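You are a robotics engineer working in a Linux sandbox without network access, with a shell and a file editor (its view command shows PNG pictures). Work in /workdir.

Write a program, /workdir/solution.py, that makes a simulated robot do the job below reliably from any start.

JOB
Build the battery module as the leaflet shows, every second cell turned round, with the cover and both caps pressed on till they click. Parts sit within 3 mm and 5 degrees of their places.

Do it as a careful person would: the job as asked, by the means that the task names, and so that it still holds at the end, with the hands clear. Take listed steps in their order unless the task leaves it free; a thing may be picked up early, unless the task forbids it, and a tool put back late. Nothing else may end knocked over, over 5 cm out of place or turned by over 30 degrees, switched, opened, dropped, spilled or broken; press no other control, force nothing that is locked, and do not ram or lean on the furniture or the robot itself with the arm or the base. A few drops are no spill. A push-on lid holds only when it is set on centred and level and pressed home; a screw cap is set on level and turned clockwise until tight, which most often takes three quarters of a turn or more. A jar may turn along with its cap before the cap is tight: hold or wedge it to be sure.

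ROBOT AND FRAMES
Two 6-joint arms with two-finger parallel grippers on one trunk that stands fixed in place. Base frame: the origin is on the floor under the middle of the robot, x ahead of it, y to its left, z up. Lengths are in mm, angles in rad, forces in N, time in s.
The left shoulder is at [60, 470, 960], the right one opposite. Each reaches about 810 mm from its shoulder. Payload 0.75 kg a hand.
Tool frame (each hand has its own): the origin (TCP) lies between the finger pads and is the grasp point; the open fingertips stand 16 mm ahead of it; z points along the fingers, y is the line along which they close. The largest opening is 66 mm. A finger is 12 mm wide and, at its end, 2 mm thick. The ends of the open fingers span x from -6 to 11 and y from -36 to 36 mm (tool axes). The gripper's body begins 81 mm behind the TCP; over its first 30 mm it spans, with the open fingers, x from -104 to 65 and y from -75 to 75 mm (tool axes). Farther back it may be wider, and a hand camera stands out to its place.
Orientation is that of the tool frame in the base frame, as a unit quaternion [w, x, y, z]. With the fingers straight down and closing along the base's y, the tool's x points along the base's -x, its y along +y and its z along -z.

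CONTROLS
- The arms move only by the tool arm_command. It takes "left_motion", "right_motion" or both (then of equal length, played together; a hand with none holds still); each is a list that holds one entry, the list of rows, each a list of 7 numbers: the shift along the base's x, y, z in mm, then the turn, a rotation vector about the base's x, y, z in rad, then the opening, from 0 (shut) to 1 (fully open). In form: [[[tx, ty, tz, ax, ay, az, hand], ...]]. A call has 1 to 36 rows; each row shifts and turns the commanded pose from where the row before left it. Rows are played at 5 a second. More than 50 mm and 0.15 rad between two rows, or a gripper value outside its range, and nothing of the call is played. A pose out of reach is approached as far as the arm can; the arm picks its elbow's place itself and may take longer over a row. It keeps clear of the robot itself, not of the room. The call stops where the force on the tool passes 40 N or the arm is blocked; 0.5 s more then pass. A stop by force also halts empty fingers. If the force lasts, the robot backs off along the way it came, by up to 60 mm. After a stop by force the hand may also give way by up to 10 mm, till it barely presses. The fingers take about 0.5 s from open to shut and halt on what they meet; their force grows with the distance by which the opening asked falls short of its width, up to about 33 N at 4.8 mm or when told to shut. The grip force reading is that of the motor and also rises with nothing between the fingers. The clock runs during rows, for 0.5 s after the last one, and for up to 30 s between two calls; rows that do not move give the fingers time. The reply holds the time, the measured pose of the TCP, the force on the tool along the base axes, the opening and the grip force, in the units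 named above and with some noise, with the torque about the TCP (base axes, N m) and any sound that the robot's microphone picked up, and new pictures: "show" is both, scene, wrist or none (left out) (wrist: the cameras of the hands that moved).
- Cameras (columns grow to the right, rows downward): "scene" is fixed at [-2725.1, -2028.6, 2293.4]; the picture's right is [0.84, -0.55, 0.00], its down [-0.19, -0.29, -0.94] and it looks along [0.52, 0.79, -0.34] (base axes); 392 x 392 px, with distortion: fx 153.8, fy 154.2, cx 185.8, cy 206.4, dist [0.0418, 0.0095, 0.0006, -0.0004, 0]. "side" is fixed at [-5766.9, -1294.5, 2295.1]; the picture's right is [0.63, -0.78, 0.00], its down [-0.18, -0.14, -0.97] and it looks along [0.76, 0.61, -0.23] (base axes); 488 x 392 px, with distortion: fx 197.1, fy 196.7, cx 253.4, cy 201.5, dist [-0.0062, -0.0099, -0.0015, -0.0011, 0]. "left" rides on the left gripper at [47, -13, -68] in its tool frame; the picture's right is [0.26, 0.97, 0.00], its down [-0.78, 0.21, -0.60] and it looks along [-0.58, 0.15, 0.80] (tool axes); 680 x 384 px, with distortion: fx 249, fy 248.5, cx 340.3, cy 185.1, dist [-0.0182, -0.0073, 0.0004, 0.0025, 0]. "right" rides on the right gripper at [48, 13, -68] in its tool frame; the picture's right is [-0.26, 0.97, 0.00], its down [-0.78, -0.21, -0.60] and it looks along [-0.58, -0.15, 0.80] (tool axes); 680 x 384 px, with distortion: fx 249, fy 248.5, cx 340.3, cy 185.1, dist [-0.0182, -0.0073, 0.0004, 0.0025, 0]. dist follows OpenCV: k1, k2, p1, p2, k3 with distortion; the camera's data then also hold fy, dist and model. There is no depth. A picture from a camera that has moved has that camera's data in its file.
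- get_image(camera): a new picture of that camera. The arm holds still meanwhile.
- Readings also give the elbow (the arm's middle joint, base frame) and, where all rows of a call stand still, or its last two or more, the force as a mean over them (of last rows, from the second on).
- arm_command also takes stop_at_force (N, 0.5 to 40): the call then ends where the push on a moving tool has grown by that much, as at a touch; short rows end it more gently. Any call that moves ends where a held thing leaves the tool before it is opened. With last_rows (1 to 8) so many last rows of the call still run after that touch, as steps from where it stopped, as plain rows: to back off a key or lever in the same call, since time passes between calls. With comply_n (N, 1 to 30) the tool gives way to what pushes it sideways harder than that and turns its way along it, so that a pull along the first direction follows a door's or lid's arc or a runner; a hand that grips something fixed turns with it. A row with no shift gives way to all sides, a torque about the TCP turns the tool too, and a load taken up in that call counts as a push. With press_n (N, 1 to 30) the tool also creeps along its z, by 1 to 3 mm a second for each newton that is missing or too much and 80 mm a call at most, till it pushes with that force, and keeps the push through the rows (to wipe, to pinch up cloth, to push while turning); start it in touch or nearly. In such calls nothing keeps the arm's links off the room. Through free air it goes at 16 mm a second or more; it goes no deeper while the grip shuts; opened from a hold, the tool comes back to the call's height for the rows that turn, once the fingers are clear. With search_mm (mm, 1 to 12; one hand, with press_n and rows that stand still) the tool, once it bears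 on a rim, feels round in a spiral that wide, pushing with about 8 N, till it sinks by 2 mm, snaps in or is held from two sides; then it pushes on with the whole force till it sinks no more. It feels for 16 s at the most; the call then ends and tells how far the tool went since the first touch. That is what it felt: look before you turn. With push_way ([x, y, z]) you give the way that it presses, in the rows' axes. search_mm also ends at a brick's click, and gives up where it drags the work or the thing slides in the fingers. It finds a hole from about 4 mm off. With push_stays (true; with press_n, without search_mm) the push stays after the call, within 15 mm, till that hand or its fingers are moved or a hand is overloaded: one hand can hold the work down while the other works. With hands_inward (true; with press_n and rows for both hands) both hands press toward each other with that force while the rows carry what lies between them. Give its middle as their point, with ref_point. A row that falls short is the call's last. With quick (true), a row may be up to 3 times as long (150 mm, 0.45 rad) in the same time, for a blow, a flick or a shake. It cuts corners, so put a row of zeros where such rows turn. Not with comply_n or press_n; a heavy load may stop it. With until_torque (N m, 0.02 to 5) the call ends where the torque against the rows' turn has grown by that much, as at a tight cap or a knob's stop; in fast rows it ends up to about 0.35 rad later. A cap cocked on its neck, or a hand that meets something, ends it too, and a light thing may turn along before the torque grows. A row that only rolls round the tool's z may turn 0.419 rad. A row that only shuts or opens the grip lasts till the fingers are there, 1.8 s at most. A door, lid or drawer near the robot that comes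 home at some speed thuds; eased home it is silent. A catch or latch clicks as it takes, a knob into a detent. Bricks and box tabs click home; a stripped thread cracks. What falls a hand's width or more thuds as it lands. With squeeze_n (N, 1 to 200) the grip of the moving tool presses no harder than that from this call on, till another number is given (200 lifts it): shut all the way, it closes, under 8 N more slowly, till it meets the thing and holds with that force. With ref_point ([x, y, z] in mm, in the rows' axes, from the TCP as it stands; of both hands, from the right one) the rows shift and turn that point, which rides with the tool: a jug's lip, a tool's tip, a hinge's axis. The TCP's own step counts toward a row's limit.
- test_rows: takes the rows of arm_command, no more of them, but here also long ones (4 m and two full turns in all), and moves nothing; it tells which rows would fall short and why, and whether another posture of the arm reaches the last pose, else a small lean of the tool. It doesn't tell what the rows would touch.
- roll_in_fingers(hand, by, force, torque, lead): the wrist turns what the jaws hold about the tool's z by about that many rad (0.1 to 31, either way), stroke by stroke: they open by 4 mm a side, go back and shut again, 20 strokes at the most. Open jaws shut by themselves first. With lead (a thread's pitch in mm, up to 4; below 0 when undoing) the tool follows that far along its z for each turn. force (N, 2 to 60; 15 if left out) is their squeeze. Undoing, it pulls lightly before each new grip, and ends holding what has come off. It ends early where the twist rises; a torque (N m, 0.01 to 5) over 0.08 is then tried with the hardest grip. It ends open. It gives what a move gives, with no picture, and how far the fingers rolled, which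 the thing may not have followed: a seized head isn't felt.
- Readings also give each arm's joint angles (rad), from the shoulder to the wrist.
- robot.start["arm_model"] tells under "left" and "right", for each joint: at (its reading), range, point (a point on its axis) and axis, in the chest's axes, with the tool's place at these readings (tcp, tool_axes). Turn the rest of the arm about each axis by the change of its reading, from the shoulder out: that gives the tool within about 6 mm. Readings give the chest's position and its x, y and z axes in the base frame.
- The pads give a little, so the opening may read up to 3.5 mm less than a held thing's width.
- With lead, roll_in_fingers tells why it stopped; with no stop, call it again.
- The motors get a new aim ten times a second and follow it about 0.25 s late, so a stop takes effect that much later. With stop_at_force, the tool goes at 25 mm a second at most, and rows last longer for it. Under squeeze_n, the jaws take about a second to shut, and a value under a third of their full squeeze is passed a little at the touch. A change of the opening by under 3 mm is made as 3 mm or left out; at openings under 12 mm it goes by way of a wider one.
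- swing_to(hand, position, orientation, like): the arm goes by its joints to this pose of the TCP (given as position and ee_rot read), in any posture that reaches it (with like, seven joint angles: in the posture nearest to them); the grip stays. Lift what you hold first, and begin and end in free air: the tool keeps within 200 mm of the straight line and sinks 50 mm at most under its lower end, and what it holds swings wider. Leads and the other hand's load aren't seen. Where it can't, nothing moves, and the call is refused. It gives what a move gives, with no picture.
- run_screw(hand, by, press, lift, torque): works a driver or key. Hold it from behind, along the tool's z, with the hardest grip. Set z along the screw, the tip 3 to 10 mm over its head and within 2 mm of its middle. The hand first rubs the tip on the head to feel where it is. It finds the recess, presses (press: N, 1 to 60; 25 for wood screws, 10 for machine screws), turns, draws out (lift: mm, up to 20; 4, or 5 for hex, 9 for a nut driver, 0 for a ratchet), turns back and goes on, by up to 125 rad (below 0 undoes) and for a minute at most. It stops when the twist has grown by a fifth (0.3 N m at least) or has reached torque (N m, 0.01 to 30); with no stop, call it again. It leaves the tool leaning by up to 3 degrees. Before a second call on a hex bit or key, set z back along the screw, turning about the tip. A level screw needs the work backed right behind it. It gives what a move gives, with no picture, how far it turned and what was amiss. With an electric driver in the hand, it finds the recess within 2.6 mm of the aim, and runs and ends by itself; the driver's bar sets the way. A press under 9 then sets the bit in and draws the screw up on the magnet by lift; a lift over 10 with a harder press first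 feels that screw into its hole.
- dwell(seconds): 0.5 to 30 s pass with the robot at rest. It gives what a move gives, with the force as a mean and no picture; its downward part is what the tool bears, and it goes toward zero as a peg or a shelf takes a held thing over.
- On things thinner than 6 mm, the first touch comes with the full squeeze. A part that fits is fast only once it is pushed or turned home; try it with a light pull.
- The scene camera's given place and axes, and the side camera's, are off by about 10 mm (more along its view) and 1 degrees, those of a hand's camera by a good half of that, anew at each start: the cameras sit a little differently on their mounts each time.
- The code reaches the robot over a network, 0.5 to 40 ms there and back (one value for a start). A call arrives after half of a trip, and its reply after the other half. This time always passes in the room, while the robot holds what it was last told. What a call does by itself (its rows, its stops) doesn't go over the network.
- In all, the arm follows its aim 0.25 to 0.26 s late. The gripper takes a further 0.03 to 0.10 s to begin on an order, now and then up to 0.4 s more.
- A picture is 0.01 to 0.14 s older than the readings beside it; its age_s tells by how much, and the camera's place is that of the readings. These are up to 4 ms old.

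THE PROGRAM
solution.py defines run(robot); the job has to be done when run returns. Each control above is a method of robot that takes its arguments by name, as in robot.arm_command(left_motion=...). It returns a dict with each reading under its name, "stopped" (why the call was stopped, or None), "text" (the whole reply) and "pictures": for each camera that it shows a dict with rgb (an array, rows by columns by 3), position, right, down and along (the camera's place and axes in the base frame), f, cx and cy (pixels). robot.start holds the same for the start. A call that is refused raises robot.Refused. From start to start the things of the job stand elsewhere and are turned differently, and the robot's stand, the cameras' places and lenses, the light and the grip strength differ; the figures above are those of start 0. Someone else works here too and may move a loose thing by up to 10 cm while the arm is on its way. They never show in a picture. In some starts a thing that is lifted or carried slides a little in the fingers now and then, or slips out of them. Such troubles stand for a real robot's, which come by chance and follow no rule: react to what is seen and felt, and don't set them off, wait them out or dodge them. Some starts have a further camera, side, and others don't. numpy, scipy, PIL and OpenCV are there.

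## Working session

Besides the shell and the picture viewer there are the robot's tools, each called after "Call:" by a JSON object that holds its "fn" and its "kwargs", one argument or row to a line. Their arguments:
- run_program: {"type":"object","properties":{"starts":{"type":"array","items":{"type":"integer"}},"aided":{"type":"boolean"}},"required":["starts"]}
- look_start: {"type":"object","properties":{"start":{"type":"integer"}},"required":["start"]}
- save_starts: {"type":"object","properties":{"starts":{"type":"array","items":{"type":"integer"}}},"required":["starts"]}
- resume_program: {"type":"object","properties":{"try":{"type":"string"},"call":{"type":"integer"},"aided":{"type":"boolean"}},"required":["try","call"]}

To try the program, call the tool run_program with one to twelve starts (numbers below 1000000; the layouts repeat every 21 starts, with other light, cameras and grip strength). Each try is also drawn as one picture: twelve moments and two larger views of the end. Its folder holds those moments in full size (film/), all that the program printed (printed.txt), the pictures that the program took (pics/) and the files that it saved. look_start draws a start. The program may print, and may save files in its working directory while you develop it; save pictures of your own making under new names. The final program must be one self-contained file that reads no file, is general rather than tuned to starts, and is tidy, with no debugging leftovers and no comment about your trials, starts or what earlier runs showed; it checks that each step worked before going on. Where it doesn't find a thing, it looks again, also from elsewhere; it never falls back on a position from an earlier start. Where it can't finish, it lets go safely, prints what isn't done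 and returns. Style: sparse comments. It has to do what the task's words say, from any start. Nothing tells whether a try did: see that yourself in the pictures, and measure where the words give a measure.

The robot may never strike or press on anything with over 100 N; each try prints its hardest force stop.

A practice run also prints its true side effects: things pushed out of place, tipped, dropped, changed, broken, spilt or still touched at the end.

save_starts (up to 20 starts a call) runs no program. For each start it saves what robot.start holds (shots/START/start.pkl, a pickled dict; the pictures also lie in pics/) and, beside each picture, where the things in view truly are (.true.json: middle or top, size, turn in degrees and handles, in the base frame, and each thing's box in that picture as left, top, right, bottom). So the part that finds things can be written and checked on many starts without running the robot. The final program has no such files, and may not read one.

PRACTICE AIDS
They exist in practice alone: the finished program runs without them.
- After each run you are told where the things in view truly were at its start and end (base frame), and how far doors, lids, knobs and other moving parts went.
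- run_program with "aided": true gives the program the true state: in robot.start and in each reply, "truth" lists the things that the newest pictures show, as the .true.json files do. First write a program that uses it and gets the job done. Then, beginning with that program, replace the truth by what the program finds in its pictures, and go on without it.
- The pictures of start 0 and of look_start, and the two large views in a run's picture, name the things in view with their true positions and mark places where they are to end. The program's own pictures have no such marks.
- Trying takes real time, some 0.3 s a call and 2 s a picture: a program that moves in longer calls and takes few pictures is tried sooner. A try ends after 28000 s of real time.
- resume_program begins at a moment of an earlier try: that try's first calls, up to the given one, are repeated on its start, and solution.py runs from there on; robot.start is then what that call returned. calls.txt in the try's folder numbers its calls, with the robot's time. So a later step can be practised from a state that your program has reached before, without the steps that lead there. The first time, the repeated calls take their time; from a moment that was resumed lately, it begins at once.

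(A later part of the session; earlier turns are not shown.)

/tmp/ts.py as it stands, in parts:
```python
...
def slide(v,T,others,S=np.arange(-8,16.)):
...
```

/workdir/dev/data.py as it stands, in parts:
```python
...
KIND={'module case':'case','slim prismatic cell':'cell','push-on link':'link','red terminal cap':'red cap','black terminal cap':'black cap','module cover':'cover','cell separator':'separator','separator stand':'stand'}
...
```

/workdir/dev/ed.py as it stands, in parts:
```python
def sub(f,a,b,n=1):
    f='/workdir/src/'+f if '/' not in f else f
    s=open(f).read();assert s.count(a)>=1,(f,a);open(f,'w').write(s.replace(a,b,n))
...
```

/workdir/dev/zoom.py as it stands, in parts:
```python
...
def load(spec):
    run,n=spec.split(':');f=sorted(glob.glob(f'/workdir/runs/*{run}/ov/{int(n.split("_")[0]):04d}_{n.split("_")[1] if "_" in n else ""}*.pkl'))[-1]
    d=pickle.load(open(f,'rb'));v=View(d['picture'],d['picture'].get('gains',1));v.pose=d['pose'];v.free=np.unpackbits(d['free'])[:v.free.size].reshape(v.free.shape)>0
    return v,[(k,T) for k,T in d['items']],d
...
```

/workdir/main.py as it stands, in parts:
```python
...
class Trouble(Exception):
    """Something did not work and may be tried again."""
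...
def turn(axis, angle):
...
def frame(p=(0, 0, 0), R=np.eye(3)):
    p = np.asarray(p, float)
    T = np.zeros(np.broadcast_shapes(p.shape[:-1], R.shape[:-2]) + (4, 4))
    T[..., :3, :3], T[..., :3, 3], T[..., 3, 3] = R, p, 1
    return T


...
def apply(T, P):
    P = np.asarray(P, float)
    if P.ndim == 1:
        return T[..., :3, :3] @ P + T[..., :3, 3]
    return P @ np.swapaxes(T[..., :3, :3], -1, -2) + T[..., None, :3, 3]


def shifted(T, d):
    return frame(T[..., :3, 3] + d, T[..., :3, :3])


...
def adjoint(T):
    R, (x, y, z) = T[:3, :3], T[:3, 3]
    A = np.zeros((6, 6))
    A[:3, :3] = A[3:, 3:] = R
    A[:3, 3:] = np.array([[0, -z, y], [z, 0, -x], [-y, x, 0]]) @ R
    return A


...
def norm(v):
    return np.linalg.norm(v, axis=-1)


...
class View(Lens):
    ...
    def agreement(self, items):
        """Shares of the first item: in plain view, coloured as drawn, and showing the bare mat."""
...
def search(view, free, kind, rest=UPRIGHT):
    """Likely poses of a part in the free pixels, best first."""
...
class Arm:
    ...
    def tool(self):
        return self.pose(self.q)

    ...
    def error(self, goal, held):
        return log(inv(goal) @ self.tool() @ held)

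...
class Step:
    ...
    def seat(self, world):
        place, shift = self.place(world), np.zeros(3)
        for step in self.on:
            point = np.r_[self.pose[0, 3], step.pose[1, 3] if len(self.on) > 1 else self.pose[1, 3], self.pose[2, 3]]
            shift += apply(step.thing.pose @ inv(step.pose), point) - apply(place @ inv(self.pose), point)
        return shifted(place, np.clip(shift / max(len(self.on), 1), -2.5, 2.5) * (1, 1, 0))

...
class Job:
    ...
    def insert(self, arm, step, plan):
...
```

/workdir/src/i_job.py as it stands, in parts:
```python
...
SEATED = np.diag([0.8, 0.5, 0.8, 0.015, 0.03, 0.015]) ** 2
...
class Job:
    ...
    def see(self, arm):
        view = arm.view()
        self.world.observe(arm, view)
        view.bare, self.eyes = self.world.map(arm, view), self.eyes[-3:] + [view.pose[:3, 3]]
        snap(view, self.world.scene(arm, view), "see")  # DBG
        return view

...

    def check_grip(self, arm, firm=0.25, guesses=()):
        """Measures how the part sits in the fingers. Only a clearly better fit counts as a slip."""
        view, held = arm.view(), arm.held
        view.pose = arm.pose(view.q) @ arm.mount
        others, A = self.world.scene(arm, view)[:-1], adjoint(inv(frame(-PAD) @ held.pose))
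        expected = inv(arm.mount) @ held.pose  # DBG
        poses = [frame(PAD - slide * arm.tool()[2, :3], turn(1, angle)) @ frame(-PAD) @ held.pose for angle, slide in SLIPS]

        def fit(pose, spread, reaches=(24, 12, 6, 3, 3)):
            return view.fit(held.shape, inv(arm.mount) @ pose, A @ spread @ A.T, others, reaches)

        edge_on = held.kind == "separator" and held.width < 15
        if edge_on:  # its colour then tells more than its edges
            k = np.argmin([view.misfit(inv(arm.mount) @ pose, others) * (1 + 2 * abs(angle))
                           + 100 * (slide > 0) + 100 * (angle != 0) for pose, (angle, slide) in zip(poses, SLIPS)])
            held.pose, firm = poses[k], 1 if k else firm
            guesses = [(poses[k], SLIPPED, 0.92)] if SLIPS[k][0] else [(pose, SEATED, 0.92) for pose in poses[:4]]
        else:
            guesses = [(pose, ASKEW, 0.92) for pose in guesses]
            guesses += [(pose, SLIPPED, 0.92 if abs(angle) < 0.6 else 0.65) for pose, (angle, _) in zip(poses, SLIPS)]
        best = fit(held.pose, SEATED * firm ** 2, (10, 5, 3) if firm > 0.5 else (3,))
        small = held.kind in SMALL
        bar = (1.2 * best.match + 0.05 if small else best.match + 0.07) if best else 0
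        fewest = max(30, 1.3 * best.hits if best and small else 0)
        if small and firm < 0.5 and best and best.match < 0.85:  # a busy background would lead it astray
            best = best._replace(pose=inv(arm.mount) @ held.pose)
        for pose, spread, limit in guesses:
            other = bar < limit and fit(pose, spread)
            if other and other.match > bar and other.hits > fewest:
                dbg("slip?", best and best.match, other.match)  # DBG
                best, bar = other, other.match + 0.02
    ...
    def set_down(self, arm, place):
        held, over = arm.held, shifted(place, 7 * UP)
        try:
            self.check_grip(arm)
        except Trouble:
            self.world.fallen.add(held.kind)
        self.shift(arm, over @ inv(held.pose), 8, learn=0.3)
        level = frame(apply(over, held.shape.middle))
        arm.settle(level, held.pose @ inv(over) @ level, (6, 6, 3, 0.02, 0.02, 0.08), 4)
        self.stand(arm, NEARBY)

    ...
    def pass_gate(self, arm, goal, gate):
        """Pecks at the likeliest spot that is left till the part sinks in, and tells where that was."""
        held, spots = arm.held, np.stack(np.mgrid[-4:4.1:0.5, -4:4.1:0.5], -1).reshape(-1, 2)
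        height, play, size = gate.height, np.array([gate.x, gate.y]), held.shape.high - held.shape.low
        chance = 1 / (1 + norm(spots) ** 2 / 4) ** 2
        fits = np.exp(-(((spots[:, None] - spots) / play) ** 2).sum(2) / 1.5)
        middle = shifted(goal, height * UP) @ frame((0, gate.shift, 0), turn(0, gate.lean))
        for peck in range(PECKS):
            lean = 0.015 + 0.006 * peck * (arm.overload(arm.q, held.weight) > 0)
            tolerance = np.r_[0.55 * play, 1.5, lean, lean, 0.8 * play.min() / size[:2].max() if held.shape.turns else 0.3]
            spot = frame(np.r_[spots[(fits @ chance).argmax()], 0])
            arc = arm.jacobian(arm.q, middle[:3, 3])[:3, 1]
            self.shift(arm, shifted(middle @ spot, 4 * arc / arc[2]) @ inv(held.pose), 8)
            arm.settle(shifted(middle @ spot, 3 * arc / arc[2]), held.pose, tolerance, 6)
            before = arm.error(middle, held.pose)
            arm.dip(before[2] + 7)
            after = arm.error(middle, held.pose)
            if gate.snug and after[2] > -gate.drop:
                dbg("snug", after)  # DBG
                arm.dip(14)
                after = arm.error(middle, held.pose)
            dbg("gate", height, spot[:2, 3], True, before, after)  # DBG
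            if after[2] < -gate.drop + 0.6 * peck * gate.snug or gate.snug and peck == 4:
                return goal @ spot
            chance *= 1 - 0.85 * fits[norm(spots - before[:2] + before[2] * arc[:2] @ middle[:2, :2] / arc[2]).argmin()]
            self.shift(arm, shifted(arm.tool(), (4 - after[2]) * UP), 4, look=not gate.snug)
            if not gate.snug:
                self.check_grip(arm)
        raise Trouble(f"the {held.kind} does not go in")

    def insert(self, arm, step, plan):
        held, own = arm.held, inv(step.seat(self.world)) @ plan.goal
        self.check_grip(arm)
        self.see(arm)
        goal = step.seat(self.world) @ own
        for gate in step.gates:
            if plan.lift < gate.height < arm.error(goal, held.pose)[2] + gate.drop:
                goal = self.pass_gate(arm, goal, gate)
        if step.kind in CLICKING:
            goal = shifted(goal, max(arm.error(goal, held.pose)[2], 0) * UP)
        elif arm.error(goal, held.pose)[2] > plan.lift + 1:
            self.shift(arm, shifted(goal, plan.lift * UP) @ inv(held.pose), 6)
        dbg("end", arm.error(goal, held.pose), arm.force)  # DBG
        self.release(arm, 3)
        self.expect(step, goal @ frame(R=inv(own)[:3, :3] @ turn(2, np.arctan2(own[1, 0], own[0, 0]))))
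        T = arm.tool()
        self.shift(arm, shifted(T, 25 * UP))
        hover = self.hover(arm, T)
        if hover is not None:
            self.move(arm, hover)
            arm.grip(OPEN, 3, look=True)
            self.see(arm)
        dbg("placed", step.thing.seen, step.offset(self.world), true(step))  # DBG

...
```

```bash
cd /workdir; for d in runs/03[4-7]_* runs/04[3-6]_* runs/05[01]_*; do [ -f $d/log.txt ] && grep -q DROPPED $d/log.txt && { grep -c FINISHED $d/log.txt | tr '\n' ' '; echo -n "$(basename $d) "; grep -E "DROPPED| pick |^[0-9]+ width" $d/log.txt | grep -B2 DROPPED | awk '/ pick /{match($0,/\([^)]*\)/); p=substr($0,RSTART,RLENGTH)} / width /{w=$1} /DROPPED/{print "["$1-w" calls] pick "p" -> "$3,$4,$5,$6,$7}' | tr '\n' ';'; echo; }; done; cat dev/inject.py; cat dev/sol_drop.py
```

```text
1 035_start68 [1 calls] pick  -> cell (323.8 26.2 781.7) (320.5;
0 035_start71 [3 calls] pick  -> cell (529.7 135.7 838.1) (577.9;
1 037_start79 [1 calls] pick  -> link (319.9 -22.4 780.1) ;
0 037_start81 [1 calls] pick  -> cell (507.2 360.0 785.9) ;[3 calls] pick  -> cell (510.2 -191.2 878.1) ;
0 037_start95 [3 calls] pick  -> cell (321.8 99.5 774.6) ;[2 calls] pick  -> separator (564.7 -476.5 885.2) ;
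1 045_start2106 [2 calls] pick  -> separator (486.3 -246.2 797.5) ;[1 calls] pick  -> separator (385.6 -222.7 781.4) ;[1 calls] pick  -> link (407.3 -197.2 779.9) ;[1 calls] pick  -> black cap (571.5 310.7 786.1);[2 calls] pick  -> red cap (559.4 368.8 932.6);
1 045_start2107 [1 calls] pick  -> cell (501.6 -25.0 760.0) ;
1 045_start2108 [2 calls] pick  -> separator (573.7 -256.0 886.0) ;[2 calls] pick  -> separator (564.1 -310.6 899.9) ;[2 calls] pick  -> separator (558.6 -379.6 814.1) ;[2 calls] pick  -> link (496.4 -494.5 877.1) ;
1 045_start2109 [2 calls] pick  -> cell (416.9 139.7 859.6) ;[2 calls] pick  -> separator (557.8 -319.5 898.8) ;[2 calls] pick  -> separator (584.4 -367.0 835.7) ;[1 calls] pick  -> link (669.6 -217.8 777.3) ;[2 calls] pick  -> black cap (633.7 191.9 901.3);[2 calls] pick  -> red cap (473.8 338.3 875.3);
1 045_start2111 [2 calls] pick  -> separator (547.2 -318.3 897.3) ;[2 calls] pick  -> separator (536.0 -285.8 902.2) ;[2 calls] pick  -> cover (756.8 -390.0 838.2) ;[1 calls] pick  -> black cap (650.5 373.5 781.5);
1 045_start2112 [2 calls] pick  -> cell (499.3 182.5 880.7) ;[2 calls] pick  -> cell (386.8 230.2 877.6) ;[2 calls] pick  -> separator (436.4 -254.2 853.0) ;
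1 045_start2113 [2 calls] pick  -> separator (432.5 -315.0 835.6) ;[1 calls] pick  -> black cap (478.5 414.1 784.1);[2 calls] pick  -> red cap (376.0 208.4 870.1);
1 045_start2114 [3 calls] pick  -> cell (465.8 -102.5 791.6) ;[2 calls] pick  -> cell (319.7 148.9 834.8) ;[2 calls] pick  -> separator (498.9 -287.4 875.5) ;[2 calls] pick  -> link (583.1 -674.3 840.1) ;[2 calls] pick  -> black cap (438.6 188.3 876.7);[2 calls] pick  -> red cap (432.3 266.2 873.9);
1 050_start2032 [4 calls] pick  -> cell (320.7 -29.7 787.2) ;
1 050_start2036 [1 calls] pick  -> cell (296.6 -22.4 785.2) ;
1 051_start6013 [6 calls] pick  -> cell (270.9 -54.7 877.5) ;
"""practice only: opens the fingers in mid-move, to try the recovery from drops"""
import numpy as np
class Dropper:
    def __init__(s,robot): s.r=robot;s.start=robot.start;s.Refused=robot.Refused;s.left=None;s.job=None
    def __getattr__(s,k): return getattr(s.r,k)
    def arm_command(s,**kw):
        key=[k for k in kw if k.endswith('_motion')][0];side=key[:-7];rows=kw[key][0]
        arm=s.job and next(a for a in s.job.arms if a.side==side)
        if s.left is None or not arm.held or not arm.held.firm or rows[-1][6]>0: return s.r.arm_command(**kw)
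        if s.left>=len(rows):
            s.left-=len(rows);return s.r.arm_command(**kw)
        k,s.left=s.left,None;w=min((arm.width+7)/66,1)
        rows=rows[:k]+[r[:6]+[w] for r in (rows[k:k+2]+[[0.]*7]*2)[:2]]
        s.r.arm_command(show='none',**{key:[rows[:36]]})
        s.r.arm_command(show='none',**{key:[[[0.]*6+[w]]*3]})
        r=s.r.arm_command(show='none',**{key:[[[0.]*7]*4]});r=dict(r);r['stopped']='INJECTED: the held thing left the tool'
        return r
import sys
sys.path.insert(0,'/workdir/dev')
from shim import *
from inject import Dropper
ODDS={'cell':.22,'separator':.4,'link':.25,'cover':.2,'red cap':.7,'black cap':.7}
def run(robot):
    D=Dropper(robot);job,S,resumed=begin(D);D.job=job
    rng=np.random.default_rng(int(os.getcwd().split('_start')[-1]));stuck=[]
    if not resumed: job.survey()
    dbg('lacking',job.world.lacking())
    for step in job.steps:
        if step.done or any(not s.done for s in step.on): continue
        D.left=int(rng.integers(4,30)) if rng.random()<ODDS[step.kind] else None
        try: job.achieve(step)
        except Exception as e:
            dbg('STUCK',str(e) if isinstance(e,Stuck) else traceback.format_exc());stuck.append(step.name);D.left=None;job.leave()
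            if len(stuck)>1: break
    job.leave()
    dbg('FINISHED',stuck);print('finished',stuck)
```

```bash
cd /workdir; cat src/f_world.py
```

```text
# ---------------------------------------------------------------- what is where

Sighting = namedtuple("Sighting", "arm q thing pose information gradient")
ARM_SPREAD = np.array([5, 5, 5, 0.012, 0.012, 0.004, 0.015, 0.015, 0.015, 0.05, 0.05, 0.05,
                       0.7, 0.7, 0.7, 0.005, 0.005, 0.005])
ON_TABLE = np.array([300, 300, 0.1, 0.001, 0.001, 3])
TUMBLED = np.array([30, 30, 12, 0.3, 0.3, 0.3])
NEARBY = np.array([3, 3, 0.1, 0.001, 0.001, 0.05])
NUDGED = np.array([3, 3, 0.3, 0.02, 0.02, 0.05])
SHOVED = np.array([8, 8, 0.1, 0.001, 0.001, 0.1])
ROUGHLY = np.array([15, 15, 0.1, 0.001, 0.001, 0.5])
NOISE = np.diag(np.array([0.25, 0.25, 0.3, 0.003, 0.003, 0.002]) ** 2)
PLAY = np.diag(np.array([0.5, 0.5, 0.1, 0.001, 0.001, 0.005]) ** 2)
MAP_STEP = 5.0


class Thing:
    """A part at rest. Once it has moved, a new Thing stands for it."""

    def __init__(self, kind, pose, spread=ON_TABLE, loose=True):
        self.kind, self.shape, self.loose = kind, SHAPES[kind], loose
        self.pose = self.anchor = pose
        self.prior = np.diag(np.asarray(spread, float) ** -2.0)
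        if loose:
            A = np.kron(np.eye(2), pose[:3, :3])
            self.prior = A.T @ self.prior @ A
        self.prior[5, 5] += 1e5 * (self.shape.turns == 0)
        self.index, self.seen, self.favour, self.stray = None, 0.0, 0.0, False
        self.start, self.spotted = None, 0.0  # its first fit, and from how far away its way of lying was told

    def upright(self):
        return self.pose[2, 2] > 0.98

    def on_mat(self):
        return underside(self.shape, self.pose) < 9

    def middle(self):
        return apply(self.pose, self.shape.middle)


def trial(view, kind, pose, spread, others):
    """How well a part that lies about here fits the picture, and that part."""
    shape, close = SHAPES[kind], norm(pose[:3, 3] - view.pose[:3, 3]) < 200
    limits = np.linalg.inv(Thing(kind, pose, np.minimum(spread, TUMBLED / 2) + NOISE.diagonal() ** 0.5).prior)
    reaches = (24, 12, 6, 3, 3) if kind not in SMALL else (12, 6, 3, 3) if close else (6, 3, 3)
    fit = view.fit(shape, inv(view.pose) @ pose, limits, others, reaches)
    if fit is None or fit.hits < 20 or underside(shape, view.pose @ fit.pose) < -6:
        return 0.0, None
    thing = Thing(kind, view.pose @ fit.pose if spread is TUMBLED else pose, spread)
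    thing.start, thing.spotted = fit.pose, norm(apply(fit.pose, shape.middle))
    shown, alike, _ = view.agreement([(shape, fit.pose)] + others)
    return fit.match * min(alike + 0.1, 1) * min(shown + 0.6, 1) + 0.1 - 0.06 * (spread is TUMBLED), thing


def way_of_lying(view, merit, cap, others):
    """The cap at this spot, lying in the way that its shading suggests, and how well it fits."""
    shape, options = cap.shape, [(9.0, merit, cap)]
    x, y, _ = apply(view.pose @ cap.start, shape.middle)
    window = view.window(shape, cap.start, 12)
    for rest in [UPRIGHT] + FALLS[cap.kind]:
        for yaw in np.arange(8 if rest.degrees == 90 else 1) * np.pi / 4:
            fits, other = trial(view, cap.kind, planar(x, y, 0, yaw) @ rest_pose(cap.kind, rest), ON_TABLE, others)
            if fits > 0.58:
                options.append((view.unlikeness([(shape, other.start)] + others, *window) - fits / 2, max(fits, merit), other))
    return min(options, key=lambda option: option[0])[1:]


class World:
    def __init__(self, arms):
        self.arms, self.things, self.past, self.sightings = arms, [], [], []
        self.covariance = np.diag(np.tile(ARM_SPREAD, len(arms)) ** 2)
        self.settled = 0
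        self.grid = np.stack(np.meshgrid(*(np.arange(*AREA[:, k], MAP_STEP) for k in (0, 1)), indexing="ij"), -1)
        self.mat = np.zeros(self.grid.shape[:2])
        self.table, self.boards, self.lost, self.fallen = None, [], {}, set()

    def add(self, thing):
        thing.index = len(self.covariance)
        self.covariance = np.pad(self.covariance, (0, 6))
        self.covariance[-6:, -6:] = np.linalg.inv(thing.prior)
        self.things.append(thing)
        return thing

    def remove(self, thing):
        if thing in self.things:
            self.things.remove(thing)
            self.past.append(thing)

    def renew(self, thing):
        self.remove(thing)
        own = slice(thing.index, thing.index + 6)
        fresh = Thing(thing.kind, thing.pose, loose=thing.loose)
        fresh.prior, fresh.seen, fresh.favour = np.linalg.inv(self.covariance[own, own] + PLAY), thing.seen, thing.favour
        return self.add(fresh)

    def all(self, kind):
        return [thing for thing in self.things if thing.kind == kind]

    def lacking(self):
        """The kinds of which a part has not been found."""
        have = [t.kind for t in self.things] + [arm.held.kind for arm in self.arms if arm.held]
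        if "stand" not in have and "separator" not in have:
            return [k for k in KINDS if have.count(k) < KINDS[k][0] and k not in ("stand", "separator")]
        return [k for k in KINDS if have.count(k) < KINDS[k][0] and k != "rack"]

    def linearise(self, arm, q, pose):
        """A pose as the camera has it, and how that changes with the arm's errors."""
        tool, base = arm.pose(q), arm.base()
        J = np.c_[adjoint(base), arm.jacobian(q, np.zeros(3)), adjoint(tool)]
        first = 18 * self.arms.index(arm)
        return inv(tool @ arm.mount) @ pose, -adjoint(inv(pose)) @ J, np.arange(first, first + 18)

    def adjust(self, rounds):
        """Bundle adjustment of the arms' errors and the things' poses."""
        things = self.things + self.past
        for _ in range(rounds):
            H, g = np.zeros_like(self.covariance), np.zeros(len(self.covariance))
            for i, arm in enumerate(self.arms):
                own = np.arange(18 * i, 18 * i + 18)
                H[own, own], g[own] = ARM_SPREAD ** -2.0, -arm.errors * ARM_SPREAD ** -2.0
            for thing in things:
                own = slice(thing.index, thing.index + 6)
                H[own, own], g[own] = thing.prior, thing.prior @ log(inv(thing.pose) @ thing.anchor)
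            for i, s in enumerate(self.sightings):
                pose, J, columns = self.linearise(s.arm, s.q, s.thing.pose)
                J, columns = np.c_[J, np.eye(6)], np.r_[columns, s.thing.index + np.arange(6)]
                r = log(inv(pose) @ s.pose) + s.gradient
                w = 1 / (1 + r @ s.information @ r / 30) if i < self.settled else 1
                H[np.ix_(columns, columns)] += w * J.T @ s.information @ J
                g[columns] += w * J.T @ s.information @ r
            self.covariance, self.settled = np.linalg.inv(H), len(self.sightings)
            step = self.covariance @ g
            for i, arm in enumerate(self.arms):
                arm.errors = arm.errors + step[18 * i:18 * i + 18]
            for thing in things:
                thing.pose = thing.pose @ exp(step[thing.index:thing.index + 6])

    def scene(self, arm, view, without=None):
        items = [(t.shape, inv(view.pose) @ t.pose) for t in self.things if t is not without]
        return items + ([(arm.held.shape, inv(arm.mount) @ arm.held.pose)] if arm.held else [])

    def measure(self, arm, view, thing, start=None):
        """Fits a thing to the picture and keeps the sighting if it is good."""
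        expected, J, columns = self.linearise(arm, view.q, thing.pose)
        J, columns = np.c_[J, np.eye(6)], np.r_[columns, thing.index + np.arange(6)]
        spread = 2 * J @ self.covariance[np.ix_(columns, columns)] @ J.T + 4 * NOISE
        doubt = np.sqrt(np.trace(spread[:3, :3])) * view.focal[0] / norm(apply(expected, thing.shape.middle))
        reaches = (7, 3, 3) if start is not None else (5, 3) if doubt < 2 else (10, 5, 3) if doubt < 6 else (24, 12, 6, 3)
        others = self.scene(arm, view, thing)
        fit = view.fit(thing.shape, expected, spread, others, reaches, start)
        if fit is None or fit.match < 0.55 or fit.hits < 12:
            return False
        shown, alike, _ = view.agreement([(thing.shape, fit.pose)] + others)
        if thing.kind == "separator" and not thing.loose:  # only its thin top shows
            thing.stray |= view.stray(fit.pose, others) > 25
            alike += 0.4 * (fit.match > 0.75)
        if shown < 0.08 * thing.loose or alike + max(fit.match - 0.75, 0) * (fit.hits > 40) < 0.6:
            return False
        H = fit.information / 2
        soft = np.linalg.solve(np.eye(6) + H @ NOISE, H)
        offset = np.linalg.solve(H + 1e-3 * np.linalg.inv(spread), fit.gradient / 2)
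        self.sightings.append(Sighting(arm, view.q, thing, fit.pose, (soft + soft.T) / 2, offset))
        thing.seen += fit.match * min(shown, 0.8)
        if thing.kind in ("cell", "cover"):
            thing.favour += view.favour([(thing.shape, fit.pose)] + others)
        view.measured[thing] = fit.match
        return True

    def observe(self, arm, view, kinds=KINDS):
        """Checks the known things against a picture, and searches it for those that are lacking."""
        view.pose = arm.pose(view.q) @ arm.mount
        gone = []
        for thing in sorted(self.things, key=lambda t: -norm(t.shape.high - t.shape.low)):
            items = [(thing.shape, inv(view.pose) @ thing.pose)] + self.scene(arm, view, thing)
            shown, _, bare = view.agreement(items)
            if shown < (0.1 if thing.loose else 0.02) or norm(items[0][1][:3, 3]) > 620 or thing in view.measured:
                continue
            before = self.covariance[18 * self.arms.index(arm) + 11, 18 * self.arms.index(arm) + 11]
            if self.measure(arm, view, thing):
                if before > 0.01 ** 2:
                    self.adjust(2)
                    view.pose = arm.pose(view.q) @ arm.mount
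            elif shown > 0.45 and (bare > 0.3 or thing.seen < 0.6) and thing.loose:
                gone.append(thing)
        for thing in gone:
            self.remove(thing)
            self.lost[thing.kind] = thing.middle()[:2]
        if self.settled < len(self.sightings):
            self.adjust(2)
        view.pose = arm.pose(view.q) @ arm.mount
        for kind in self.lacking():
            if kind in kinds:
                self.discover(arm, view, kind)
        for thing in list(view.measured):
            if thing.loose and thing.kind in FALLS and norm(thing.middle() - view.pose[:3, 3]) < 0.7 * thing.spotted:
                self.reconsider(arm, view, thing)
        for thing in [t for t in self.things if t.loose and t.favour < -8]:
            self.remove(thing)
            self.measure(arm, view, self.add(Thing(thing.kind, thing.pose @ HALF_TURN, NEARBY)))

    def reconsider(self, arm, view, thing):
        """Tells anew, from a closer view, in which way a part lies."""
        self.things.remove(thing)
        count = len(self.things)
        self.discover(arm, view, thing.kind)
        for other in self.things[count:count + 1]:
            if norm(other.middle() - thing.middle()) < 40:
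                thing.spotted, turned = other.spotted, other.pose[:3, 2] @ thing.pose[:3, 2] < 0.95
                if turned and (view.measured[other] > view.measured[thing] or not thing.shape.turns):
                    return self.past.append(thing)
                self.remove(other)
        self.things.append(thing)

    def take_stock(self, views):
        """Searches the pictures for the large parts first, since bits of them can pass for small ones."""
        for kinds in (("case", "rack", "cover", "cell"), KINDS):
            for arm, view in views:
                self.observe(arm, view, kinds)
        for arm, view in views:
            self.map(arm, view)
        self.chart()

    def unexplained(self, arm, view, by_colour=False):
        """The pixels that no known thing covers, or also those where it has another colour."""
        _, index, faces = view.draw(self.scene(arm, view), (0, 0), view.size, 1)
        covered = (index > 0) & (view.suits[faces[index, 1].astype(int), view.hues] > 0.3 if by_colour else True)
        return view.free & (cv2.dilate(np.uint8(covered), np.ones((3, 3), np.uint8)) == 0)

    def possible(self, thing):
        """Whether a part could lie so: not inside another thing, and off the table only where one bears it."""
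        gap = clearance(frame(thing.middle())[None], np.zeros((1, 4)), solids(self), False)[0]
        return gap > 0 if thing.middle()[2] < TABLE + 9 else thing.on_mat() or gap < 30

    def tumbled(self, arm, view, kind, free):
        """Parts in any pose, each fitted both as lying on the table and as leaning, with how well they fit."""
        others = self.scene(arm, view)
        found = [trial(view, kind, pose, spread, others)
                 for rest in [UPRIGHT] + FALLS.get(kind, []) for _, pose in search(view, free, kind, rest)[:3]
                 for spread in [ON_TABLE] * (rest.height is None) + [TUMBLED] * (kind not in SMALL)]
        found = [(merit, thing) for merit, thing in found if merit > 0.55 and self.possible(thing)]
        if SHAPES[kind].turns:
            return found
        return [way_of_lying(view, merit, thing, others) for merit, thing in found
                if all(merit >= other or norm(thing.middle() - rival.middle()) > 20 for other, rival in found)]

    def discover(self, arm, view, kind):
        free = self.unexplained(arm, view, kind in self.fallen)
        found = [(2, Thing(kind, stand.pose @ T)) for stand in self.all("stand") for T in RACK if kind == "separator"]
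        if kind in self.fallen:
            found += self.tumbled(arm, view, kind, free)
        else:
            found += [(quality, Thing(kind, pose, loose=kind != "case")) for quality, pose in search(view, free, kind)]
        for quality, thing in sorted(found, key=lambda f: -f[0]):
            if quality < (0.67 if kind in {"cell", "cover"} - self.fallen else 0.74) or kind not in self.lacking():
                return
            parts, pose = [thing], thing.pose
            if kind in SMALL and not on_mat(view, free, SHAPES[kind], pose):
                continue
            if kind == "rack":
                parts = [Thing("stand", pose)] + [Thing("separator", pose @ T) for T in RACK]
                fit = view.fit(SHAPES[kind], inv(view.pose) @ pose, np.diag([10, 10, 5, 0.03, 0.03, 0.1]) ** 2,
                               self.scene(arm, view), (10, 5, 3))
                if fit is None or fit.match < 0.6:
                    continue
                for part in parts:
                    part.start = fit.pose @ inv(pose) @ part.pose
            if any(norm((t.middle() - p.middle())[:2]) < 22 for t in self.things for p in parts if t.kind != "stand"):
                continue
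            for part in parts:
                self.add(part)
            fitting = [p for p in parts if self.measure(arm, view, p, inv(view.pose) @ p.pose if p.start is None else p.start)]
            if sum(quality > 0.74 or view.measured[p] > 0.8 for p in fitting) > len(parts) / 2:
                self.adjust(2)
                view.pose = arm.pose(view.q) @ arm.mount
            else:
                del self.things[-len(parts):], self.sightings[self.settled:]
                self.covariance = self.covariance[:parts[0].index, :parts[0].index]

    def map(self, arm, view):
        """Tallies where the bare mat shows, and tells where it does from close by."""
        P = apply(inv(view.pose), np.dstack([self.grid, np.full(self.mat.shape, TABLE)]))
        u = np.rint(view.pixel(P)).astype(int)
        inside = (P[..., 2] > 40) & (norm(P) < 750) & ((u >= 0) & (u < view.size)).all(-1)
        x, y = u[inside].T
        tally = np.zeros(self.mat.shape)
        tally[inside] = self.unexplained(arm, view)[y, x] * np.where(view.hues[y, x] == GREEN, 1, -0.5)
        self.mat += tally
        return (tally > 0) & (norm(P) < 480)

    def on_table(self, points):
        return self.table[tuple(np.clip((points - AREA[0]) // MAP_STEP, 0, np.array(self.table.shape) - 1).astype(int).T)]

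    def chart(self):
        """Finds the table's outline, and takes what else stands on it for a board that leans back."""
        outline = np.zeros(self.mat.shape, np.uint8)
        cv2.fillConvexPoly(outline, cv2.convexHull(cv2.findNonZero(cv2.erode(np.uint8(self.mat >= 1), np.ones((3, 3))))), 1)
        self.table = outline > 0
        other = cv2.morphologyEx(np.uint8((self.mat < -0.9) & self.table), cv2.MORPH_OPEN, np.ones((7, 25), np.uint8))
        count, labels = cv2.connectedComponents(other)
        self.boards = []
        for label in range(1, count):
            columns = np.flatnonzero((labels == label).any(0))
            x, y = self.grid[(labels == label)[:, columns].argmax(0), columns].T
            inner = slice(len(x) // 6, len(x) - len(x) // 6)
            slope, foot = np.polyfit(y[inner] - y.mean(), x[inner], 1)
            if np.ptp(y) > 250 and abs(slope) < 0.6 and foot > 450:
                pose = planar(foot - 5, y.mean(), TABLE, -np.arctan(slope)) @ frame(R=turn(1, 0.4))
                self.boards.append((pose, np.array([[(0, 200), (-np.ptp(y) / 2, np.ptp(y) / 2), (0, 310)]])))
                self.table &= labels != label
```

```bash
cd /workdir/dev; sed -n 1,14p zoom.py; cat > t_slide.py <<'E'
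"""carried small parts: how slide-only hypotheses score on logged grip snapshots (true pose, and believed 4/8 mm too high)"""
import sys;sys.path.insert(0,'/workdir/dev')
from zoom import *
import re
rows=[]
for run in sorted(sum([glob.glob(f'/workdir/runs/{r}_*') for r in sys.argv[1:]],[])):
    L=open(run+'/log.txt').read().split('\n')
    for i,l in enumerate(L):
        if ' grip ' not in l or not any('== above' in x for x in L[i-4:i]) or any(' gate ' in x for x in L[i-4:i]): continue
        n=int(l.split()[0])
        d=pickle.load(open(f'{run}/ov/{n:04d}_grip.pkl','rb'))
        if d['items'][0][0] not in SMALL: continue
        v,items,d=load(f'{run.split("/")[-1]}:{n}_grip');k,T=items[0];S=SHAPES[k]
        c=[t for t in d['truth'] if KIND.get(t['name'])==k];W=d['pose']@T;mid=apply(W,S.middle)
        if not c or W[2,2]<0.99: continue
        m=min(c,key=lambda t:norm(t['centre']-mid))
        if abs((mid-m['centre'])[2])>2.2 or m['tilt']>5: continue
        others=[(SHAPES[a],b) for a,b in items[1:] if a];A=adjoint(frame(S.middle));down=np.r_[W[2,:3],0,0,0]
        out=[]
        for off in (0,4,8):
            B=shifted(W,off*UP);f=lambda P,sp,re=(24,12,6,3,3):v.fit(S,inv(d['pose'])@P,A@sp@A.T,others,re)
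            b=f(B,SEATED/16,(3,));o=[f(shifted(B,-s*UP),SEATED/4+9*np.outer(down,down),(12,6,3,3)) for s in (0,5,8,11)];o=[x for x in o if x]
            sc=lambda x:(x.match,x.hits,apply(d['pose']@x.pose,S.middle)[2]-mid[2],v.agreement([(S,x.pose)]+others)[1]) if x else (0,0,0,0)
            out.append((sc(b),[sc(x) for x in o]))
        rows.append((run[-9:],n,k,out))
pickle.dump(rows,open('/tmp/slide.pkl','wb'));print(len(rows))
E
time timeout 570 python3 t_slide.py 043 044 045 050 051
```

```text
"""zoom.py KIND radius RUN:n_tag ...  -> /tmp/m.png : raw and overlay crops round the part of that kind nearest to the camera"""
import sys;sys.path.insert(0,'/workdir/dev')
from data import *
def load(spec):
    run,n=spec.split(':');f=sorted(glob.glob(f'/workdir/runs/*{run}/ov/{int(n.split("_")[0]):04d}_{n.split("_")[1] if "_" in n else ""}*.pkl'))[-1]
    d=pickle.load(open(f,'rb'));v=View(d['picture'],d['picture'].get('gains',1));v.pose=d['pose'];v.free=np.unpackbits(d['free'])[:v.free.size].reshape(v.free.shape)>0
    return v,[(k,T) for k,T in d['items']],d
if __name__=='__main__':
    tiles=[];kind=sys.argv[1];S=int(os.environ.get('S',160))
    for spec in sys.argv[3:]:
        v,items,d=load(spec);c=[T for k,T in items if k and kind in k and T[2,3]>0]
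        k=[k for k in SHAPES if kind in k][0]
        P=min((apply(T,SHAPES[k].middle) for T in c),key=lambda P:norm(P)*(1+norm(P[:2])/P[2])) if c else np.array([0,0,200.])
        r=int(float(sys.argv[2])*v.focal[0]/P[2]);u=v.pixel(P).astype(int);row=[]
178
real	2m29.006s
user	2m28.349s
sys	0m1.045s
```

```bash
cd /workdir/dev; cat > /tmp/t_sl2.py <<'E'
import pickle,numpy as np,collections
rows=pickle.load(open('/tmp/slide.pkl','rb'))
def decide(b,os_,rule):
    best=b;bar,few=rule(b)
    for o in os_:
        if bar<0.92 and o[0]>bar and o[1]>few: best,bar=o,o[0]+.02
    return best
rules={'now':lambda b:(1.2*b[0]+.05,max(30,1.3*b[1])),'abs.6':lambda b:(max(1.2*b[0]+.05,.6),max(30,1.3*b[1])),'abs.7':lambda b:(max(1.2*b[0]+.05,.7),max(30,1.3*b[1])),
 'f20':lambda b:(1.2*b[0]+.05,max(20,1.3*b[1])),'f20/1.15':lambda b:(1.2*b[0]+.05,max(20,1.15*b[1])),'f15/1':lambda b:(1.2*b[0]+.05,max(15,1.0*b[1]))}
for name,rule in rules.items():
    out=[]
    for kind in('link','black cap','red cap'):
        R=[r for r in rows if r[2]==kind];s=[]
        for j in range(3):
            D=[decide(*r[3][j],rule) for r in R]
            s.append('%d/%d'%(sum(abs(d[2])>1.5 and d[0]>.4 for d in D),sum(d[0]<=.4 for d in D)))
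        out.append(f'{kind}({len(R)}) wrong/unseen '+' '.join(s))
    print(name,' | '.join(out))
for kind in('link','black cap','red cap'):
    print(kind,'true-pose match pct',np.percentile([r[3][0][0][0] for r in rows if r[2]==kind],[0,5,25,50]).round(2),'alike',np.percentile([r[3][0][0][3] for r in rows if r[2]==kind],[0,5,25,50]).round(2),'hits',np.percentile([r[3][0][0][1] for r in rows if r[2]==kind],[0,5,25,50]))
E
python3 /tmp/t_sl2.py
```

```text
now link(96) wrong/unseen 0/0 26/1 6/1 | black cap(34) wrong/unseen 0/0 0/0 0/0 | red cap(48) wrong/unseen 0/0 0/0 0/0
abs.6 link(96) wrong/unseen 0/0 26/1 6/1 | black cap(34) wrong/unseen 0/0 0/1 0/1 | red cap(48) wrong/unseen 0/0 0/0 0/0
abs.7 link(96) wrong/unseen 0/0 27/4 6/5 | black cap(34) wrong/unseen 0/0 0/4 0/3 | red cap(48) wrong/unseen 0/0 0/0 0/0
f20 link(96) wrong/unseen 0/0 26/1 6/1 | black cap(34) wrong/unseen 0/0 0/0 0/0 | red cap(48) wrong/unseen 0/0 0/0 0/0
f20/1.15 link(96) wrong/unseen 0/0 20/1 5/1 | black cap(34) wrong/unseen 0/0 0/0 0/0 | red cap(48) wrong/unseen 0/0 0/0 0/0
f15/1 link(96) wrong/unseen 0/0 19/1 5/1 | black cap(34) wrong/unseen 0/0 0/0 0/0 | red cap(48) wrong/unseen 0/0 0/0 0/0
link true-pose match pct [0.65 0.71 0.8  0.86] alike [0.75 0.83 0.93 0.95] hits [ 10.    38.75  60.75 116.5 ]
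black cap true-pose match pct [0.51 0.62 0.84 0.93] alike [0.85 0.88 0.92 0.97] hits [44.   50.65 68.75 85.5 ]
red cap true-pose match pct [0.76 0.81 0.88 0.92] alike [0.85 0.88 0.95 0.97] hits [ 64.    73.35  88.75 101.  ]
```

```bash
cd /workdir; cat dev/ed.py; python3 - <<'E'
import sys;sys.path.insert(0,'/workdir/dev')
from ed import *
sub('i_job.py','''    def check_grip(self, arm, firm=0.25, guesses=()):
        """Measures how the part sits in the fingers. Only a clearly better fit counts as a slip."""
        view, held = arm.view(), arm.held
''','''    def check_grip(self, arm, firm=0.25, guesses=(), touched=True):
        """Measures how the part sits in the fingers. Only a clearly better fit counts as a slip."""
        view, held, up = arm.view(), arm.held, arm.tool()[2, :3]
''')
sub('i_job.py','''frame(PAD - slide * arm.tool()[2, :3], turn(1, angle))''','''frame(PAD - slide * up, turn(1, angle))''')
sub('i_job.py','''        edge_on = held.kind == "separator" and held.width < 15
''','''        small, edge_on = held.kind in SMALL, held.kind == "separator" and held.width < 15
''')
sub('i_job.py','''for pose in poses[:4]]
        else:
''','''for pose in poses[:4]]
        elif small and not touched and not held.setbacks:  # it is too light to turn by itself
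            guesses = [(pose, SEATED / 4 + 9 * np.pad(np.outer(up, up), (0, 3)), 0.92) for pose in poses[:4]]
        else:
''')
sub('i_job.py','''        small = held.kind in SMALL
        bar''','''        bar''')
sub('i_job.py','''        try:
            self.check_grip(arm)
        except''','''        try:
            self.check_grip(arm, touched=False)
        except''')
sub('i_job.py','''        held, own = arm.held, inv(step.seat(self.world)) @ plan.goal
        self.check_grip(arm)
        self.see(arm)
''','''        held, own, before = arm.held, inv(step.seat(self.world)) @ plan.goal, arm.held.pose
        self.check_grip(arm, touched=False)
        if norm(log(inv(before) @ held.pose)[3:]) > 0.2:
            raise Trouble(f"the {held.kind} has turned in the fingers")
        self.see(arm)
''')
sub('i_job.py','''            before = arm.error(middle, held.pose)
''','''            before = arm.error(middle, held.pose)
            if norm(before[:2]) > 10:
                raise Trouble(f"the {held.kind} does not get over its place")
''')
sub('i_job.py','''            if not gate.snug:
                self.check_grip(arm)
''','''            if not gate.snug:
                self.check_grip(arm)
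''')
E
sed -n '/def check_grip/,/does not show in the fingers/p' src/i_job.py; grep -h " gate " runs/04[345]_*/log.txt runs/05[01]_*/log.txt | python3 -c "
import sys,re,numpy as np
v=[np.hypot(*map(float,re.search(r'\[(\S+) (\S+)',l).groups())) for l in sys.stdin];print(len(v),np.percentile(v,[50,90,99,100]))"
```

```text
def sub(f,a,b,n=1):
    f='/workdir/src/'+f if '/' not in f else f
    s=open(f).read();assert s.count(a)>=1,(f,a);open(f,'w').write(s.replace(a,b,n))
def between(f,a,b,new):
    f='/workdir/src/'+f if '/' not in f else f
    s=open(f).read();i=s.index(a);j=s.index(b,i+1) if b else len(s);open(f,'w').write(s[:i]+new+s[j:])
    def check_grip(self, arm, firm=0.25, guesses=(), touched=True):
        """Measures how the part sits in the fingers. Only a clearly better fit counts as a slip."""
        view, held, up = arm.view(), arm.held, arm.tool()[2, :3]
        view.pose = arm.pose(view.q) @ arm.mount
        others, A = self.world.scene(arm, view)[:-1], adjoint(inv(frame(-PAD) @ held.pose))
        expected = inv(arm.mount) @ held.pose  # DBG
        poses = [frame(PAD - slide * up, turn(1, angle)) @ frame(-PAD) @ held.pose for angle, slide in SLIPS]

        def fit(pose, spread, reaches=(24, 12, 6, 3, 3)):
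            return view.fit(held.shape, inv(arm.mount) @ pose, A @ spread @ A.T, others, reaches)

        small, edge_on = held.kind in SMALL, held.kind == "separator" and held.width < 15
        if edge_on:  # its colour then tells more than its edges
            k = np.argmin([view.misfit(inv(arm.mount) @ pose, others) * (1 + 2 * abs(angle))
                           + 100 * (slide > 0) + 100 * (angle != 0) for pose, (angle, slide) in zip(poses, SLIPS)])
            held.pose, firm = poses[k], 1 if k else firm
            guesses = [(poses[k], SLIPPED, 0.92)] if SLIPS[k][0] else [(pose, SEATED, 0.92) for pose in poses[:4]]
        elif small and not touched and not held.setbacks:  # it is too light to turn by itself
            guesses = [(pose, SEATED / 4 + 9 * np.pad(np.outer(up, up), (0, 3)), 0.92) for pose in poses[:4]]
        else:
            guesses = [(pose, ASKEW, 0.92) for pose in guesses]
            guesses += [(pose, SLIPPED, 0.92 if abs(angle) < 0.6 else 0.65) for pose, (angle, _) in zip(poses, SLIPS)]
        best = fit(held.pose, SEATED * firm ** 2, (10, 5, 3) if firm > 0.5 else (3,))
        bar = (1.2 * best.match + 0.05 if small else best.match + 0.07) if best else 0
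        fewest = max(30, 1.3 * best.hits if best and small else 0)
        if small and firm < 0.5 and best and best.match < 0.85:  # a busy background would lead it astray
            best = best._replace(pose=inv(arm.mount) @ held.pose)
        for pose, spread, limit in guesses:
            other = bar < limit and fit(pose, spread)
            if other and other.match > bar and other.hits > fewest:
                dbg("slip?", best and best.match, other.match)  # DBG
                best, bar = other, other.match + 0.02
        dbg("grip", best and (best.match, best.hits, log(inv(expected) @ best.pose)), arm.width)  # DBG
        snap(view, [(held.shape, best.pose if best else expected)] + others, "grip")  # DBG
        if best and best.match > 0.4:
            held.pose = arm.mount @ best.pose
        elif not edge_on:
            raise Trouble(f"the {held.kind} does not show in the fingers")
1008 [ 1.          1.98720609  3.51387916 11.51086443]
```

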